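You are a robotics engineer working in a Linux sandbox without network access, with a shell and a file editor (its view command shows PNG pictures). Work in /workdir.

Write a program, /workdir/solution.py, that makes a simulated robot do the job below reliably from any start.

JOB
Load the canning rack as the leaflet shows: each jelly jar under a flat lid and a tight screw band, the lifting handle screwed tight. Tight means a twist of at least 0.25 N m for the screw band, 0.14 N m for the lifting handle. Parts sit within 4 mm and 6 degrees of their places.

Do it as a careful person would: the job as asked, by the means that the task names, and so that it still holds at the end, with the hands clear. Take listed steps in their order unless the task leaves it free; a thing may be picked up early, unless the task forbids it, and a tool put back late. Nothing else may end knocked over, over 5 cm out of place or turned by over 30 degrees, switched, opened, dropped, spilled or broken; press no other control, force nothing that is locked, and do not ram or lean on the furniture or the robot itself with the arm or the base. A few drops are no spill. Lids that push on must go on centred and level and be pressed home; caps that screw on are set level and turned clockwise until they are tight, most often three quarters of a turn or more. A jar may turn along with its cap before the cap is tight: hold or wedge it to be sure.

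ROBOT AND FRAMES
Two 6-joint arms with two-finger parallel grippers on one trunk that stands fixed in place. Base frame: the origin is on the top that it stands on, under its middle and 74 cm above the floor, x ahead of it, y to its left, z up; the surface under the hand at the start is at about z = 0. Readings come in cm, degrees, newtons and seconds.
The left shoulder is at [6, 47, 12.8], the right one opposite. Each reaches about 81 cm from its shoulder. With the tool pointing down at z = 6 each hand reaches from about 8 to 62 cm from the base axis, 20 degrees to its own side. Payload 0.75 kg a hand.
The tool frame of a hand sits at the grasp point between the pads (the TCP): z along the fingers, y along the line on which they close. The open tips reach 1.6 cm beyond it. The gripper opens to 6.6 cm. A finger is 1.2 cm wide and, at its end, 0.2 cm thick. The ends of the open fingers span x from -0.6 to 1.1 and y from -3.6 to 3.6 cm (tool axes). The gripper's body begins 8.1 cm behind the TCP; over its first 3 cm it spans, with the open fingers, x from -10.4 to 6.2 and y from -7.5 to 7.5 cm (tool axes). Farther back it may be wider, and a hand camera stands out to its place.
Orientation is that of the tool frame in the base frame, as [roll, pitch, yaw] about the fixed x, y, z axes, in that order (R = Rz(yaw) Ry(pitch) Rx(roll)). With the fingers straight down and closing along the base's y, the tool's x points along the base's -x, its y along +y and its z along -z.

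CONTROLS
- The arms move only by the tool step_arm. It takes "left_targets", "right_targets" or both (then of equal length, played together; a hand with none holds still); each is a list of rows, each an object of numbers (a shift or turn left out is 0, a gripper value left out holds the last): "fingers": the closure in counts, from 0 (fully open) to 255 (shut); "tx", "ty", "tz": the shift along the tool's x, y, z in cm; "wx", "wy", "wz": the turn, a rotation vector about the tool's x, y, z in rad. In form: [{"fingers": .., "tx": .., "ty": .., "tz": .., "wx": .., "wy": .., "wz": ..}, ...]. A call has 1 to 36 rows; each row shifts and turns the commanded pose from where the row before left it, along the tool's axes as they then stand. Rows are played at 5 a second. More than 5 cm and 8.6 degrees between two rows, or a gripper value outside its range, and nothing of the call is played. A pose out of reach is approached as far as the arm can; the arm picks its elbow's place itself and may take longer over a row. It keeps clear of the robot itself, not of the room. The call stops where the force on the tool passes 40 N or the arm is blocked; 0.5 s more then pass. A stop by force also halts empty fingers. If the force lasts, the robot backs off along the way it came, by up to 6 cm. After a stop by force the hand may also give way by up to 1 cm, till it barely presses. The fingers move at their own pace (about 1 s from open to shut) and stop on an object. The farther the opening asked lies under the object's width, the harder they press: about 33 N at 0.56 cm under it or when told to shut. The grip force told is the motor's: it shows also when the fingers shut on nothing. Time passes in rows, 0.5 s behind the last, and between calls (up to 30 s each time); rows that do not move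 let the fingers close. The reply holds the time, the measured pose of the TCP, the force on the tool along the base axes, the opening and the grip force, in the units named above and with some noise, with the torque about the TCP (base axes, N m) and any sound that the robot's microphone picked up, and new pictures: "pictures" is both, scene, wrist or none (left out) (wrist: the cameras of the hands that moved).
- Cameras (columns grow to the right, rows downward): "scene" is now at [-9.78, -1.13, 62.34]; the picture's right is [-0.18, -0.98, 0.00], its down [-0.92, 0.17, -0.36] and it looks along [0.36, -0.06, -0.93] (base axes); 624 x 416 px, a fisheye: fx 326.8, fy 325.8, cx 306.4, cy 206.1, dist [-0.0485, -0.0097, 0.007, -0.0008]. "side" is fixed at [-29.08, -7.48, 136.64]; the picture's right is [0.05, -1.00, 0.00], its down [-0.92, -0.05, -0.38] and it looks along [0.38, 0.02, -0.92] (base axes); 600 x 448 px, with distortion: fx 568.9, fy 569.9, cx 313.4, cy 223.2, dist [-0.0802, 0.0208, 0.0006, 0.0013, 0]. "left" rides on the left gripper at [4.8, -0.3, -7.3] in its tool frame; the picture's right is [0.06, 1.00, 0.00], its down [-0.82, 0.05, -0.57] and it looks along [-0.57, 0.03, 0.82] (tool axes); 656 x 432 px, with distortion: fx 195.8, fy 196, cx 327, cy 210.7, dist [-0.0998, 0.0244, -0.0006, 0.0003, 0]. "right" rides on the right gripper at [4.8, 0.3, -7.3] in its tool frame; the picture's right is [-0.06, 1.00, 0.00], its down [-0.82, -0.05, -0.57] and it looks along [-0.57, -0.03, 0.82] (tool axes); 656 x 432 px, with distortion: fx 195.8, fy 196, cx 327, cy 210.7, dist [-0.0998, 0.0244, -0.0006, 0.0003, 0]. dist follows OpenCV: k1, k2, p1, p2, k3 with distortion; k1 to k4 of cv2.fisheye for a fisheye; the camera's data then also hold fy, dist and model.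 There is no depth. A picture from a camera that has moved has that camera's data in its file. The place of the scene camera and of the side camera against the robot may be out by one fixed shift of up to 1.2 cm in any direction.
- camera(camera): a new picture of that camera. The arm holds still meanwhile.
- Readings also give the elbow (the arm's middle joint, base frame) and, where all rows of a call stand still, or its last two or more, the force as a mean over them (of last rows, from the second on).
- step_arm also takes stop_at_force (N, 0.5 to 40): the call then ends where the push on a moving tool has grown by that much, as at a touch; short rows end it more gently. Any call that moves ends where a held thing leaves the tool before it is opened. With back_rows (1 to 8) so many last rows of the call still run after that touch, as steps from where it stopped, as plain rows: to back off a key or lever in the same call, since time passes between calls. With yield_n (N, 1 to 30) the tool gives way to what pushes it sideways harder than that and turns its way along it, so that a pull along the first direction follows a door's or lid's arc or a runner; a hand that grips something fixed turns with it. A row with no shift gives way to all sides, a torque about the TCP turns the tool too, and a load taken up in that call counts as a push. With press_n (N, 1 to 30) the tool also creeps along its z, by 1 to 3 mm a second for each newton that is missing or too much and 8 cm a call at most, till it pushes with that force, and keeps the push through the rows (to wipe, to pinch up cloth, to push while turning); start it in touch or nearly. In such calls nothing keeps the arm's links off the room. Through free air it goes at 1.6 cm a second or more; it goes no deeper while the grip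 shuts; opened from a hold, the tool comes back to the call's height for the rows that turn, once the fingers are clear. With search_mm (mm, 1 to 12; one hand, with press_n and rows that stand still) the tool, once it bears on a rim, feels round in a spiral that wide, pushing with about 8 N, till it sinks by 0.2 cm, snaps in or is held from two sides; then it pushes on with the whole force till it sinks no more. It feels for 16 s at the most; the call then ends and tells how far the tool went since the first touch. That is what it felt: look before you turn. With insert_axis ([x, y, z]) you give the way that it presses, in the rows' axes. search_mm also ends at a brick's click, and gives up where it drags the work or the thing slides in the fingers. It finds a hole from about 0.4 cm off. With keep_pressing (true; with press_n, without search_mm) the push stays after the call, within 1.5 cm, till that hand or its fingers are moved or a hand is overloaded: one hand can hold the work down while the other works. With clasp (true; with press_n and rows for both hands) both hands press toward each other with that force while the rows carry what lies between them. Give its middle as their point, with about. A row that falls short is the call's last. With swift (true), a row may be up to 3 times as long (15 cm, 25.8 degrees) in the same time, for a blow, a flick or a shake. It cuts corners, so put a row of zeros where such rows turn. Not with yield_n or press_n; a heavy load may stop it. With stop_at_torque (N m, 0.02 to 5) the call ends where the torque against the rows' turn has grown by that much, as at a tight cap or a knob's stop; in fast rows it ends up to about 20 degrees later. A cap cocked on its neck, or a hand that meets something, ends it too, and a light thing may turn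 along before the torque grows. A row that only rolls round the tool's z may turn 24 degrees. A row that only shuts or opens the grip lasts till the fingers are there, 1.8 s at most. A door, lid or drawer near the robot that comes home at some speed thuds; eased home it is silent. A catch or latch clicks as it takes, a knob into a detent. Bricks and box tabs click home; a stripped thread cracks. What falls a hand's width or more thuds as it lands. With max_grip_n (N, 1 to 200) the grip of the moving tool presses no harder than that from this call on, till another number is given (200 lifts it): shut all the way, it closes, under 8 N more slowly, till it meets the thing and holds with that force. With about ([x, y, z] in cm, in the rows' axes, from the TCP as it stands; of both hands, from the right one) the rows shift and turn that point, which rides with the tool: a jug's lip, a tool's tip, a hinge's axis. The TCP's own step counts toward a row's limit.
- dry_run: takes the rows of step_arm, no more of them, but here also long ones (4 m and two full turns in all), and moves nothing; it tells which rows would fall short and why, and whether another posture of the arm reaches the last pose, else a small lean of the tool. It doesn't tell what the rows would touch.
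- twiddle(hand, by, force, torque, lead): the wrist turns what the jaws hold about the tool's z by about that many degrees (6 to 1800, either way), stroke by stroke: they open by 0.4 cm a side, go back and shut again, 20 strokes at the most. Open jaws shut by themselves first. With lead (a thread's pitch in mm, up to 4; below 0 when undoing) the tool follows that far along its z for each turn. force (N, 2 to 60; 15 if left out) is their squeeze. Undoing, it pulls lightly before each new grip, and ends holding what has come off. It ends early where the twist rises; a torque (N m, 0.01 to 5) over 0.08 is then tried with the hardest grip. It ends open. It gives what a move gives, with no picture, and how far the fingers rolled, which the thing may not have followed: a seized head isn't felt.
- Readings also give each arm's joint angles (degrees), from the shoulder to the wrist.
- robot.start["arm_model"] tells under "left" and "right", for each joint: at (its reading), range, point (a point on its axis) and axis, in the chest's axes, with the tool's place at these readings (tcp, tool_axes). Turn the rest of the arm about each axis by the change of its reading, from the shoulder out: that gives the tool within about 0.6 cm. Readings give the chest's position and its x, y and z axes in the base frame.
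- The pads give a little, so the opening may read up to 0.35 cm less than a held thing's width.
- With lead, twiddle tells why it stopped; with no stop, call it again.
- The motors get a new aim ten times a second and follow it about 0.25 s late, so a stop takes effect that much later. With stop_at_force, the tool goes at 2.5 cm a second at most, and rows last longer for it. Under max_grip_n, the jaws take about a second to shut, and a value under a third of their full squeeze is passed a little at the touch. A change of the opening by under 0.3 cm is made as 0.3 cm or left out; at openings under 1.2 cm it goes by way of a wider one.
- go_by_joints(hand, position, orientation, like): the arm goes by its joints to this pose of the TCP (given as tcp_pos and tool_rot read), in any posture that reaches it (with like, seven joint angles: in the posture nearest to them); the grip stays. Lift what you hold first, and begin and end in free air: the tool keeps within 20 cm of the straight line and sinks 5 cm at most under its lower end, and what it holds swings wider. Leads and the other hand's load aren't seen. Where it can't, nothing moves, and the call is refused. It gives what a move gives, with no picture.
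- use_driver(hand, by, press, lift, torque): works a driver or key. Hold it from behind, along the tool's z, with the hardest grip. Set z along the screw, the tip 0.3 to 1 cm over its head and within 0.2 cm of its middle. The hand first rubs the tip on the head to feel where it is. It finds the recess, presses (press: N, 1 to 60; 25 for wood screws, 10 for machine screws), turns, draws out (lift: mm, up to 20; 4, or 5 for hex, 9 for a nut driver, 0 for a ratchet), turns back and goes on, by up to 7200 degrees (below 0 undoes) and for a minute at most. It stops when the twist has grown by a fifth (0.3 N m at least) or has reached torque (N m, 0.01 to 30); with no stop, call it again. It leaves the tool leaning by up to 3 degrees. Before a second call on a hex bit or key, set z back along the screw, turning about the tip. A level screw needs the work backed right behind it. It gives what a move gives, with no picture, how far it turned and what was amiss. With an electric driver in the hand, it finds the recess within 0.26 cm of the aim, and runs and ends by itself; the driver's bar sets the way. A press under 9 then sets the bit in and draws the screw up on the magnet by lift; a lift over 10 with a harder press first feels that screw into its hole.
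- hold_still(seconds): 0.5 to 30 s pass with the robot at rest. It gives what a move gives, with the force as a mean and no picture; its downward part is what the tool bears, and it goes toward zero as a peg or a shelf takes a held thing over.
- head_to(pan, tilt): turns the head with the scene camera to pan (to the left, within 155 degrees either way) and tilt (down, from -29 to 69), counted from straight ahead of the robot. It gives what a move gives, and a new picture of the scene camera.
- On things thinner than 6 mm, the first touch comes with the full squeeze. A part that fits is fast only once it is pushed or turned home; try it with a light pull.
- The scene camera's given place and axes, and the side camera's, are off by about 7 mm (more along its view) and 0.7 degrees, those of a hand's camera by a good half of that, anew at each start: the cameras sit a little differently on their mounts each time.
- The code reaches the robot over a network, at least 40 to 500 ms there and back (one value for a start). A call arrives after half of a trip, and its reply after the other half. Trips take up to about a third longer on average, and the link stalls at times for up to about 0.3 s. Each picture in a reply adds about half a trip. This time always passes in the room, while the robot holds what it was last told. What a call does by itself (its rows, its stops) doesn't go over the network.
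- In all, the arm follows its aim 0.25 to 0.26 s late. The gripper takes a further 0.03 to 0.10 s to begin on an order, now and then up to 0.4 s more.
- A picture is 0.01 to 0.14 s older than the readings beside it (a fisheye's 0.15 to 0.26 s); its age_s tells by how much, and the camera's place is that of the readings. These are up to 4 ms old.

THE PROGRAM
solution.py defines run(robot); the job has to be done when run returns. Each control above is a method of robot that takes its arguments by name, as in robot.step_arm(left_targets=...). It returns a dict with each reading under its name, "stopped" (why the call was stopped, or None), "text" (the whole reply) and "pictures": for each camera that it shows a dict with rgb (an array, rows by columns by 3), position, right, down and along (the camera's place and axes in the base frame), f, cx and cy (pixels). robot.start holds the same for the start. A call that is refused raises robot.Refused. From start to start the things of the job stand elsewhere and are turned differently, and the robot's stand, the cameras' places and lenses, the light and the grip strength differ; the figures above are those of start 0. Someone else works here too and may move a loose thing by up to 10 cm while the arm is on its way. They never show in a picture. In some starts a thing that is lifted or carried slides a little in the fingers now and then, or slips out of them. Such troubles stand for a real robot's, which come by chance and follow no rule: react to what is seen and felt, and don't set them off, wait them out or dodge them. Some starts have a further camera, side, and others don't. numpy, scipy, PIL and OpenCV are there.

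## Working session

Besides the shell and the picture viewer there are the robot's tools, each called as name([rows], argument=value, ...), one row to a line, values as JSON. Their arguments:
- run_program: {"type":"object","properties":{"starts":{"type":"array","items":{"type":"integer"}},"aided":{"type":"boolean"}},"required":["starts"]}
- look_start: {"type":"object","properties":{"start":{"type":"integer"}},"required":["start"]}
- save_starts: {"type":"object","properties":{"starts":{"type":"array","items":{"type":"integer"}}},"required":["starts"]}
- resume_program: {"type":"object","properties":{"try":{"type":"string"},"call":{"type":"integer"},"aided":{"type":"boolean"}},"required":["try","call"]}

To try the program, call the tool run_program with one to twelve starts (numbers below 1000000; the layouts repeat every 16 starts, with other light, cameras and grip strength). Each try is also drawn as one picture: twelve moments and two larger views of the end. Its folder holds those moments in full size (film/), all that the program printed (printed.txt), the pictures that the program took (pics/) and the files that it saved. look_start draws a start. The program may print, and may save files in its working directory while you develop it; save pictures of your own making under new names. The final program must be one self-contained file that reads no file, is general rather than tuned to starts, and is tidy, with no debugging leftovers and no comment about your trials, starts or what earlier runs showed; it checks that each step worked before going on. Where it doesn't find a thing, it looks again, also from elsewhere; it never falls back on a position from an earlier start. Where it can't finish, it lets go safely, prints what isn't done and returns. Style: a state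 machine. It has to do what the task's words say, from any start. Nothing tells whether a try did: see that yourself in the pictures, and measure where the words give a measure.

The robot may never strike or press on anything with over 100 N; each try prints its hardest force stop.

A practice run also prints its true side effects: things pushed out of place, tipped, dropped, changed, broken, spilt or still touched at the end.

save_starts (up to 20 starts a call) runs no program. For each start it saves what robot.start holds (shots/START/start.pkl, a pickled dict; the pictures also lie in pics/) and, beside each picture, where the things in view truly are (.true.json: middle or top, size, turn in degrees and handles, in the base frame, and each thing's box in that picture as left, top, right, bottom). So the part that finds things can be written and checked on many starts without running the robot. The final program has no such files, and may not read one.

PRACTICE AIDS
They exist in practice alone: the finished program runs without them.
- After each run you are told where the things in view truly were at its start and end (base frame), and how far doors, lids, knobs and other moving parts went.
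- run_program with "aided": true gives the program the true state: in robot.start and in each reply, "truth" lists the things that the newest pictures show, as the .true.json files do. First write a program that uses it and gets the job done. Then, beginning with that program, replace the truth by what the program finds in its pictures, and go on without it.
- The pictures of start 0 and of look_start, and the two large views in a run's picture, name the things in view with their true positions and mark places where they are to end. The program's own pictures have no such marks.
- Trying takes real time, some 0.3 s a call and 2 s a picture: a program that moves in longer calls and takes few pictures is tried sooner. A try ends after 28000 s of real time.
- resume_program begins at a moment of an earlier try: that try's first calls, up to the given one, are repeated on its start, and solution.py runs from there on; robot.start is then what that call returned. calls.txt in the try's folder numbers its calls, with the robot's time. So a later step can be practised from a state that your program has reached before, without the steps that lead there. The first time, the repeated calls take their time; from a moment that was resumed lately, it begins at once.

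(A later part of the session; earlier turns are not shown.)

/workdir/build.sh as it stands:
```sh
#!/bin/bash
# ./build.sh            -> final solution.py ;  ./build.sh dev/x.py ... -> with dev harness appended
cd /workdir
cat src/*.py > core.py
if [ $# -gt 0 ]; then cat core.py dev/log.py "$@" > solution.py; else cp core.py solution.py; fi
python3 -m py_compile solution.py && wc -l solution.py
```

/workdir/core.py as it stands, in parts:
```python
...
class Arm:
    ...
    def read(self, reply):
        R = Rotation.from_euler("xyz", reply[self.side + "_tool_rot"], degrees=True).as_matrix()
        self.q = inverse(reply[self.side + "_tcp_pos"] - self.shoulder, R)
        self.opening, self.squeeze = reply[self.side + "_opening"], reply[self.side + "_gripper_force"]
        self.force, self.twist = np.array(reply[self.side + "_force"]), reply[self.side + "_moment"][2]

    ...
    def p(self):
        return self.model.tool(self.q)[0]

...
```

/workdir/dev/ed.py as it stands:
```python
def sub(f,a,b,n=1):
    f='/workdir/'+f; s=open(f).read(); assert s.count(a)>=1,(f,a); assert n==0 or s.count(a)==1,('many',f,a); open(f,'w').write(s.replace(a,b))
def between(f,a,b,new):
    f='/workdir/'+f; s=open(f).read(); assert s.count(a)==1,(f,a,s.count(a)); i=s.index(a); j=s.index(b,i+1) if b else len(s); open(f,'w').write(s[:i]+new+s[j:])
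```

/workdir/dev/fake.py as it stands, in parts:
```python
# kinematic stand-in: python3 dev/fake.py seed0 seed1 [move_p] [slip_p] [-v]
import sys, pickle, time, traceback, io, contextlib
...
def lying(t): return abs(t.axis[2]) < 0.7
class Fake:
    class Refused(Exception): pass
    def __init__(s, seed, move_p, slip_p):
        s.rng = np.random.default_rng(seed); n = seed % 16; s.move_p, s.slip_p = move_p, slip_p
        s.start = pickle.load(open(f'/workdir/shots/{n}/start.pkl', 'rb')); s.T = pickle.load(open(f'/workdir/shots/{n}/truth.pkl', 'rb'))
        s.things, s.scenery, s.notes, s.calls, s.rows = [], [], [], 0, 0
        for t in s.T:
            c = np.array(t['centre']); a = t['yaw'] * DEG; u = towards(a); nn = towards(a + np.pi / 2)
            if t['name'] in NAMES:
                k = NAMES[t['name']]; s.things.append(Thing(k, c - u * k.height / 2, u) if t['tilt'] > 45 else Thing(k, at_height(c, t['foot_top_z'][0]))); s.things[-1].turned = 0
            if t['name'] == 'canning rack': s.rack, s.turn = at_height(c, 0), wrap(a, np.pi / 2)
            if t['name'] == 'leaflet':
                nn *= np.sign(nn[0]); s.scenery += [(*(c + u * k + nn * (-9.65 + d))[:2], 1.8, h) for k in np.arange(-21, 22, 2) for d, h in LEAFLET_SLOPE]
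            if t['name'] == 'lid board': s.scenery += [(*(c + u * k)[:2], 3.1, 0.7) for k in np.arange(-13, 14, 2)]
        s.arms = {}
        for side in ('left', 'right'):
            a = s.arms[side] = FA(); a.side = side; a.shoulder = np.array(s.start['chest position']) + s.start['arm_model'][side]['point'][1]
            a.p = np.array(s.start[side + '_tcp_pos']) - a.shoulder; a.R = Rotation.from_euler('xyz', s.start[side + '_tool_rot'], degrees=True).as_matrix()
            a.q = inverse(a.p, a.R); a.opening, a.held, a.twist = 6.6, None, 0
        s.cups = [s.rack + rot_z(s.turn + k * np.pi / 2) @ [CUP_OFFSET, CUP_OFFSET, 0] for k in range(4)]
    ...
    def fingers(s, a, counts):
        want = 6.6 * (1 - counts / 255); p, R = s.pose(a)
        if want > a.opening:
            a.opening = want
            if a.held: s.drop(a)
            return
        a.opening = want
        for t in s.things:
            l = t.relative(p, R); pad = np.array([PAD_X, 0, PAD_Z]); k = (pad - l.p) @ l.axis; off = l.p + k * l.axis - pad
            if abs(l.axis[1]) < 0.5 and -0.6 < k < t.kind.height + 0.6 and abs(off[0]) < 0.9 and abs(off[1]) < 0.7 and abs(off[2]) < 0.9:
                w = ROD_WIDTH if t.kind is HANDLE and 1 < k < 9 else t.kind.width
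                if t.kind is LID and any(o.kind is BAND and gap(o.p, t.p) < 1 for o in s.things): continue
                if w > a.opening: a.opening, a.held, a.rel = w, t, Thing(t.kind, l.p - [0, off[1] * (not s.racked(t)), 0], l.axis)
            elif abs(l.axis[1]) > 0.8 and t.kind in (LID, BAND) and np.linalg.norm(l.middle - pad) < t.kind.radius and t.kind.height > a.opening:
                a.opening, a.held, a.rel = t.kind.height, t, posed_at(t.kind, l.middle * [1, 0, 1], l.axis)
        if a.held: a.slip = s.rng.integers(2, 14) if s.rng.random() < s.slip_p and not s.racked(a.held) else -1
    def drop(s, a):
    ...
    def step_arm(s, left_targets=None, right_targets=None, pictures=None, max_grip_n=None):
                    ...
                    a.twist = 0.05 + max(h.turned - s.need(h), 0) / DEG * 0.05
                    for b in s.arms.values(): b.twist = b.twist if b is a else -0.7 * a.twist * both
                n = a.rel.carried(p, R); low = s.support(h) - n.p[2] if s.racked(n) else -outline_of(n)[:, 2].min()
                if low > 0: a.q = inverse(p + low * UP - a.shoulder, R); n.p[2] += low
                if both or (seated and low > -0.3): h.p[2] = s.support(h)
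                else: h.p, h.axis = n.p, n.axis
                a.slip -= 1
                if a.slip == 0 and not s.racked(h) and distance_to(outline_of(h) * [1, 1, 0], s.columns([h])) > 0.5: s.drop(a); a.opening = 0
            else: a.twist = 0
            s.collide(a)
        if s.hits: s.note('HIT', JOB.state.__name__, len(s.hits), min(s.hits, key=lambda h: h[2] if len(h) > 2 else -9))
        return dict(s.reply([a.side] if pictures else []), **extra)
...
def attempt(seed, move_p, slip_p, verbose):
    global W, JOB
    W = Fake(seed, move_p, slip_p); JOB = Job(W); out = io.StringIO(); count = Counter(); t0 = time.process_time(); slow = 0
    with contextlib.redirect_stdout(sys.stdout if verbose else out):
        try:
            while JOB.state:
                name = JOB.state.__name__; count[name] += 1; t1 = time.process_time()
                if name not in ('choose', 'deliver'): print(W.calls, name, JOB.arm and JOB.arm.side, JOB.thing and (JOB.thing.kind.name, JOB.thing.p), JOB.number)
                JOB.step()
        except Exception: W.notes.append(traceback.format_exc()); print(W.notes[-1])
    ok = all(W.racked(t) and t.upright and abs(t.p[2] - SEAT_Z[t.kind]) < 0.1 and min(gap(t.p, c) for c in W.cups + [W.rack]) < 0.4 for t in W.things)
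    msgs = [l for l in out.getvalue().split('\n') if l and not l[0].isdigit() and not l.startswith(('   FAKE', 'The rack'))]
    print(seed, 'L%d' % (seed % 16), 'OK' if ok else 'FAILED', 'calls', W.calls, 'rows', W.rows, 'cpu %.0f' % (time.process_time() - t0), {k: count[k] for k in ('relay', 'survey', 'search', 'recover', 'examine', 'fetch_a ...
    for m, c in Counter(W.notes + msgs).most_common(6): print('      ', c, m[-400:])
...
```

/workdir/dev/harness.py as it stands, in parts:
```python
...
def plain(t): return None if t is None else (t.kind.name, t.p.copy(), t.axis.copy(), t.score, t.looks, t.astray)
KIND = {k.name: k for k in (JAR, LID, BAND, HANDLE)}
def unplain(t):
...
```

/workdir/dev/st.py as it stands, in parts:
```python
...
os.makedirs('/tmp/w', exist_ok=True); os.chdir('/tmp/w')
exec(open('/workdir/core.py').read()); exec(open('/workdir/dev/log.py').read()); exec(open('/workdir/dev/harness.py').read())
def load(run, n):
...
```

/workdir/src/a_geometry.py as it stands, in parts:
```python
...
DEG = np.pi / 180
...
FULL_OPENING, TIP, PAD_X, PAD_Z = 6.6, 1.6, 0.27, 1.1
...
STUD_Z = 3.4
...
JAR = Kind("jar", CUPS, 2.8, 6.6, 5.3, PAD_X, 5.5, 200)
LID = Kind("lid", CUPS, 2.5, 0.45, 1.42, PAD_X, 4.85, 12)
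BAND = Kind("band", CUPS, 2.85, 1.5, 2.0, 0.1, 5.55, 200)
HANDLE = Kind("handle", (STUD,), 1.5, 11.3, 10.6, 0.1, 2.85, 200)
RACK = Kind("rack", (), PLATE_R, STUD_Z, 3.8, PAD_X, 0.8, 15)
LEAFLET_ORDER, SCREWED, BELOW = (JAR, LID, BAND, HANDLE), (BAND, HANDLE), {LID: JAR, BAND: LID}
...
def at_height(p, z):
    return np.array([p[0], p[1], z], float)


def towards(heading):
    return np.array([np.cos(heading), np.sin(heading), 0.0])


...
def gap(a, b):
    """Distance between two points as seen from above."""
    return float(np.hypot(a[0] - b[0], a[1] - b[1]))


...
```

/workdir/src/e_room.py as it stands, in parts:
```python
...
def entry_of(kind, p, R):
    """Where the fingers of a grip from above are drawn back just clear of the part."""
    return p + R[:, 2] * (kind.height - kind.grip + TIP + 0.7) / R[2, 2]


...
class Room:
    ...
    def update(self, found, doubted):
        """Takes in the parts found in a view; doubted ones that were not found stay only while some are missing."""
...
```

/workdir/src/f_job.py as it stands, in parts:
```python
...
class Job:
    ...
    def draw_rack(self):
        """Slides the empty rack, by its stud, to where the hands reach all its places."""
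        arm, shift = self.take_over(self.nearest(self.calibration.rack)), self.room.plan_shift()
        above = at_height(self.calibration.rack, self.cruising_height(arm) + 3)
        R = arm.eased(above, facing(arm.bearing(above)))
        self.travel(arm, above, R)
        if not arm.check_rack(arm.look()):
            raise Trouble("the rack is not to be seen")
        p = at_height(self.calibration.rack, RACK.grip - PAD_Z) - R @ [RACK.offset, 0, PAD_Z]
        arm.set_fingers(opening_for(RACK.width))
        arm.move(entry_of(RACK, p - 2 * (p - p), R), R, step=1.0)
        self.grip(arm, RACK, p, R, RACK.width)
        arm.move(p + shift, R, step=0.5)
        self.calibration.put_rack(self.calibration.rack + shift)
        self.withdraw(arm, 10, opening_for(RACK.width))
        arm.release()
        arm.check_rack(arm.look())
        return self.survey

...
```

```bash
cd /workdir; python3 - <<'E'
exec(open('/workdir/dev/ed.py').read())
sub('src/f_job.py', "entry_of(RACK, p - 2 * (p - p), R)", "entry_of(RACK, p, R)")
sub('src/a_geometry.py', "PLATE_R, STUD_Z, 3.8, PAD_X", "PLATE_R, STUD_Z, 4.0, PAD_X")
sub('dev/harness.py', "KIND = {k.name: k for k in (JAR, LID, BAND, HANDLE)}", "KIND = {k.name: k for k in (JAR, LID, BAND, HANDLE, RACK)}")
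sub('dev/fake.py', """        if a.held: a.slip = s.rng.integers""", """        if not a.held and gap(p + R @ [PAD_X, 0, PAD_Z], s.rack) < 0.5 and p[2] < 4.6: a.opening, a.stud = 0.8, s.rack - at_height(p, 0)
        if a.held: a.slip = s.rng.integers""")
sub('dev/fake.py', """            a.opening = want
            if a.held: s.drop(a)""", """            a.opening = want; a.stud = None
            if a.held: s.drop(a)""")
sub('dev/fake.py', """            else: a.twist = 0
""", """            else: a.twist = 0
            if getattr(a, 'stud', None) is not None: d = at_height(p, 0) + a.stud - s.rack; s.rack = s.rack + d; s.cups = [c + d for c in s.cups]
""")
sub('dev/fake.py', """        s.things, s.scenery, s.notes""", """        if seed >= 1000: s.T = relayout(s.T, s.rng, seed >= 2000)
        s.things, s.scenery, s.notes""")
sub('dev/fake.py', "class Fake:", '''def relayout(T, rng, far):
    """the same things elsewhere: the whole shifted, then each loose thing drawn anew near its place"""
    import copy
    S = np.array([[6, 47], [6, -47]]); reach = lambda p: np.linalg.norm(S - p, axis=1).min()
    def discs(t):
        c = np.array(t['centre'][:2]); u = towards(t['yaw'] * DEG)[:2]; n = np.array([-u[1], u[0]]); n *= np.sign(n[0])
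        if t['name'] == 'leaflet': return [(c + u * k - 8 * n, 2) for k in range(-21, 22, 2)]
        if t['name'] == 'lid board': return [(c + u * k, 3.2) for k in range(-13, 14, 2)]
        if t['name'] == 'lifting handle': return [(c + u * k, 1.5) for k in range(-5, 6)]
        return [(c, 10.1 if t['name'] == 'canning rack' else 2.8)]
    T = copy.deepcopy(T)
    for t in T * 2:
        if t['name'] in ('leaflet', 'lid board', 'flat lid'): continue
        rack = t['name'] == 'canning rack'; old = dict(t)
        for _ in range(200):
            d = rng.uniform(-7, 7, 2) + [4 * (far and rack), 0]
            t['centre'] = [old['centre'][0] + d[0], old['centre'][1] + d[1], old['centre'][2]]; t['yaw'] = old['yaw'] + rng.uniform(-1, 1) * (12 if rack else 180)
            c = np.array(t['centre'][:2]); others = [x for o in T if o is not t for x in discs(o)] + [(np.zeros(2), 5.6)] + [(p, 10.2) for p in S]
            free = min(np.linalg.norm(a - b) - r - q for a, r in discs(t) for b, q in others)
            if free > (1.0 if rack else 2.5) and c[0] > (24 if rack else -1) and abs(c[1]) < (13 if rack else 60) and (reach(c) < 53 or far and rack) and c[0] < 46: break
        else: t.update(old)
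    return T
class Fake:''')
sub('dev/fake.py', "'examine', 'fetch_anyhow')}", "'examine', 'fetch_anyhow', 'draw_rack')}, W.rack[:2]")
E
./build.sh; (python3 dev/fake.py 1000 1016 > /tmp/f1.txt 2>&1 & python3 dev/fake.py 2000 2016 > /tmp/f2.txt 2>&1; wait); cat /tmp/f1.txt /tmp/f2.txt
```

```text
2274 solution.py
1000 L8 OK calls 975 rows 4561 cpu 17 {'relay': 7, 'survey': 2, 'search': 0, 'recover': 0, 'examine': 1, 'fetch_anyhow': 1, 'draw_rack': 0} [27.6 10.8]
1001 L9 OK calls 933 rows 4361 cpu 16 {'relay': 5, 'survey': 2, 'search': 0, 'recover': 0, 'examine': 1, 'fetch_anyhow': 1, 'draw_rack': 0} [26.31  9.26]
1002 L10 FAILED calls 867 rows 4674 cpu 24 {'relay': 7, 'survey': 19, 'search': 0, 'recover': 16, 'examine': 0, 'fetch_anyhow': 0, 'draw_rack': 1} [37.97 11.16]
       17 tighten_band: there is no way to hold the jar and its band
       1 Not done: bands: 0 not in place, 1 not tight.
       1 Not done: handles: 1 not in place, 1 not tight.
1003 L11 OK calls 879 rows 4459 cpu 17 {'relay': 2, 'survey': 2, 'search': 0, 'recover': 0, 'examine': 1, 'fetch_anyhow': 1, 'draw_rack': 0} [24.8   0.48]
1004 L12 OK calls 901 rows 4231 cpu 17 {'relay': 3, 'survey': 2, 'search': 0, 'recover': 0, 'examine': 1, 'fetch_anyhow': 1, 'draw_rack': 0} [31.02 -6.22]
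1005 L13 OK calls 874 rows 4505 cpu 16 {'relay': 2, 'survey': 2, 'search': 0, 'recover': 0, 'examine': 1, 'fetch_anyhow': 1, 'draw_rack': 0} [26.57  0.31]
1006 L14 OK calls 872 rows 4385 cpu 16 {'relay': 2, 'survey': 2, 'search': 0, 'recover': 0, 'examine': 1, 'fetch_anyhow': 1, 'draw_rack': 0} [26.03 -1.33]
1007 L15 OK calls 925 rows 4503 cpu 16 {'relay': 4, 'survey': 2, 'search': 0, 'recover': 0, 'examine': 1, 'fetch_anyhow': 1, 'draw_rack': 0} [25.27  5.75]
1008 L0 OK calls 901 rows 4473 cpu 16 {'relay': 3, 'survey': 2, 'search': 0, 'recover': 0, 'examine': 1, 'fetch_anyhow': 1, 'draw_rack': 0} [26.59 -0.2 ]
1009 L1 OK calls 955 rows 4446 cpu 17 {'relay': 6, 'survey': 2, 'search': 0, 'recover': 0, 'examine': 1, 'fetch_anyhow': 1, 'draw_rack': 0} [32.09 11.31]
1010 L2 OK calls 926 rows 4605 cpu 17 {'relay': 4, 'survey': 2, 'search': 0, 'recover': 0, 'examine': 1, 'fetch_anyhow': 1, 'draw_rack': 0} [30.46 -2.6 ]
1011 L3 OK calls 918 rows 4519 cpu 16 {'relay': 4, 'survey': 2, 'search': 0, 'recover': 0, 'examine': 1, 'fetch_anyhow': 1, 'draw_rack': 0} [29.92  1.16]
1012 L4 OK calls 893 rows 4124 cpu 15 {'relay': 3, 'survey': 2, 'search': 0, 'recover': 0, 'examine': 1, 'fetch_anyhow': 1, 'draw_rack': 0} [34.89 -9.4 ]
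1013 L5 OK calls 1027 rows 4987 cpu 20 {'relay': 7, 'survey': 2, 'search': 0, 'recover': 0, 'examine': 2, 'fetch_anyhow': 2, 'draw_rack': 0} [31.13 11.08]
1014 L6 FAILED calls 875 rows 4482 cpu 25 {'relay': 8, 'survey': 18, 'search': 0, 'recover': 16, 'examine': 0, 'fetch_anyhow': 0, 'draw_rack': 0} [35.64 12.71]
       17 tighten_band: there is no way to hold the jar and its band
       1 Not done: bands: 0 not in place, 1 not tight.
       1 Not done: handles: 1 not in place, 1 not tight.
1015 L7 OK calls 959 rows 4460 cpu 17 {'relay': 6, 'survey': 2, 'search': 0, 'recover': 0, 'examine': 1, 'fetch_anyhow': 1, 'draw_rack': 0} [29.45  7.03]
2000 L0 OK calls 939 rows 4584 cpu 17 {'relay': 5, 'survey': 2, 'search': 0, 'recover': 0, 'examine': 1, 'fetch_anyhow': 1, 'draw_rack': 0} [32.25  2.86]
2001 L1 FAILED calls 786 rows 3844 cpu 20 {'relay': 6, 'survey': 18, 'search': 0, 'recover': 16, 'examine': 0, 'fetch_anyhow': 0, 'draw_rack': 0} [38.58 11.9 ]
       17 tighten_band: there is no way to hold the jar and its band
       1 Not done: bands: 0 not in place, 2 not tight.
       1 Not done: handles: 1 not in place, 1 not tight.
2002 L2 OK calls 947 rows 4325 cpu 18 {'relay': 4, 'survey': 3, 'search': 0, 'recover': 0, 'examine': 1, 'fetch_anyhow': 1, 'draw_rack': 1} [35.   -8.22]
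2003 L3 FAILED calls 862 rows 4530 cpu 24 {'relay': 7, 'survey': 18, 'search': 0, 'recover': 15, 'examine': 0, 'fetch_anyhow': 0, 'draw_rack': 1} [36.24  8.59]
       16 tighten_band: there is no way to hold the jar and its band
       1 Not done: bands: 0 not in place, 1 not tight.
       1 Not done: handles: 1 not in place, 1 not tight.
2004 L4 FAILED calls 816 rows 3967 cpu 21 {'relay': 4, 'survey': 18, 'search': 0, 'recover': 15, 'examine': 0, 'fetch_anyhow': 0, 'draw_rack': 1} [ 38.78 -11.5 ]
       16 tighten_band: there is no way to hold the jar and its band
       1 Not done: bands: 0 not in place, 1 not tight.
       1 Not done: handles: 1 not in place, 1 not tight.
2005 L5 FAILED calls 3597 rows 18633 cpu 53 {'relay': 5, 'survey': 22, 'search': 20, 'recover': 20, 'examine': 0, 'fetch_anyhow': 0, 'draw_rack': 0} [31.52  9.24]
       20 choose: no handle is to be seen
       1 HIT tighten_band 2 ('arms', array([35.2, 13.8,  8.7]))
       1 HIT tighten_band 2 ('arms', array([35.4, 14. ,  8.4]))
       1 HIT tighten_band 1 ('arms', array([35.4, 14. ,  8.4]))
       1 Not done: handles: 1 not in place, 1 not tight.
2006 L6 OK calls 936 rows 4583 cpu 18 {'relay': 5, 'survey': 2, 'search': 0, 'recover': 0, 'examine': 1, 'fetch_anyhow': 1, 'draw_rack': 0} [32.5   8.01]
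2007 L7 OK calls 901 rows 4508 cpu 17 {'relay': 3, 'survey': 2, 'search': 0, 'recover': 0, 'examine': 1, 'fetch_anyhow': 1, 'draw_rack': 0} [34.48 -2.3 ]
2008 L8 OK calls 959 rows 4481 cpu 18 {'relay': 6, 'survey': 2, 'search': 0, 'recover': 0, 'examine': 1, 'fetch_anyhow': 1, 'draw_rack': 0} [34.96 11.95]
2009 L9 OK calls 996 rows 4551 cpu 17 {'relay': 8, 'survey': 2, 'search': 0, 'recover': 0, 'examine': 1, 'fetch_anyhow': 1, 'draw_rack': 0} [30.85 12.14]
2010 L10 OK calls 1001 rows 4652 cpu 18 {'relay': 8, 'survey': 2, 'search': 0, 'recover': 0, 'examine': 1, 'fetch_anyhow': 1, 'draw_rack': 0} [32.34  9.02]
2011 L11 OK calls 896 rows 4383 cpu 15 {'relay': 3, 'survey': 2, 'search': 0, 'recover': 0, 'examine': 1, 'fetch_anyhow': 1, 'draw_rack': 0} [26.97  0.91]
       2 HIT tighten_band 3 ('arms', array([22.2, -3.5,  8.4]))
       1 HIT tighten_band 5 ('arms', array([20.5, -1.5, 19.2]))
       1 HIT tighten_band 1 ('arms', array([20.8, -1.9, 13. ]))
       1 HIT tighten_band 2 ('arms', array([21.8, -3.1,  9.5]))
       1 HIT tighten_band 2 ('arms', array([21.9, -3.2,  9.1]))
       1 HIT tighten_band 2 ('arms', array([22.1, -3.5,  8.4]))
2012 L12 OK calls 917 rows 4276 cpu 15 {'relay': 4, 'survey': 2, 'search': 0, 'recover': 0, 'examine': 1, 'fetch_anyhow': 1, 'draw_rack': 0} [ 30.03 -10.57]
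2013 L13 OK calls 912 rows 4430 cpu 15 {'relay': 3, 'survey': 3, 'search': 0, 'recover': 0, 'examine': 1, 'fetch_anyhow': 1, 'draw_rack': 1} [34.71 -3.29]
2014 L14 OK calls 994 rows 4586 cpu 17 {'relay': 7, 'survey': 3, 'search': 0, 'recover': 0, 'examine': 1, 'fetch_anyhow': 1, 'draw_rack': 1} [34.09  8.44]
2015 L15 OK calls 957 rows 4680 cpu 18 {'relay': 5, 'survey': 3, 'search': 0, 'recover': 0, 'examine': 1, 'fetch_anyhow': 1, 'draw_rack': 1} [34.16  3.35]
```

```bash
cd /workdir; ls; wc -l src/*.py solution.py
```

```text
__pycache__
build.sh
core.py
dev
mont.py
old
pics
runs
shots
solution.py
src
start0
tools_overview.py
   293 src/a_geometry.py
   256 src/b_calib.py
   401 src/c_vision.py
   229 src/d_arm.py
   426 src/e_room.py
   669 src/f_job.py
  2274 solution.py
  4548 total
```

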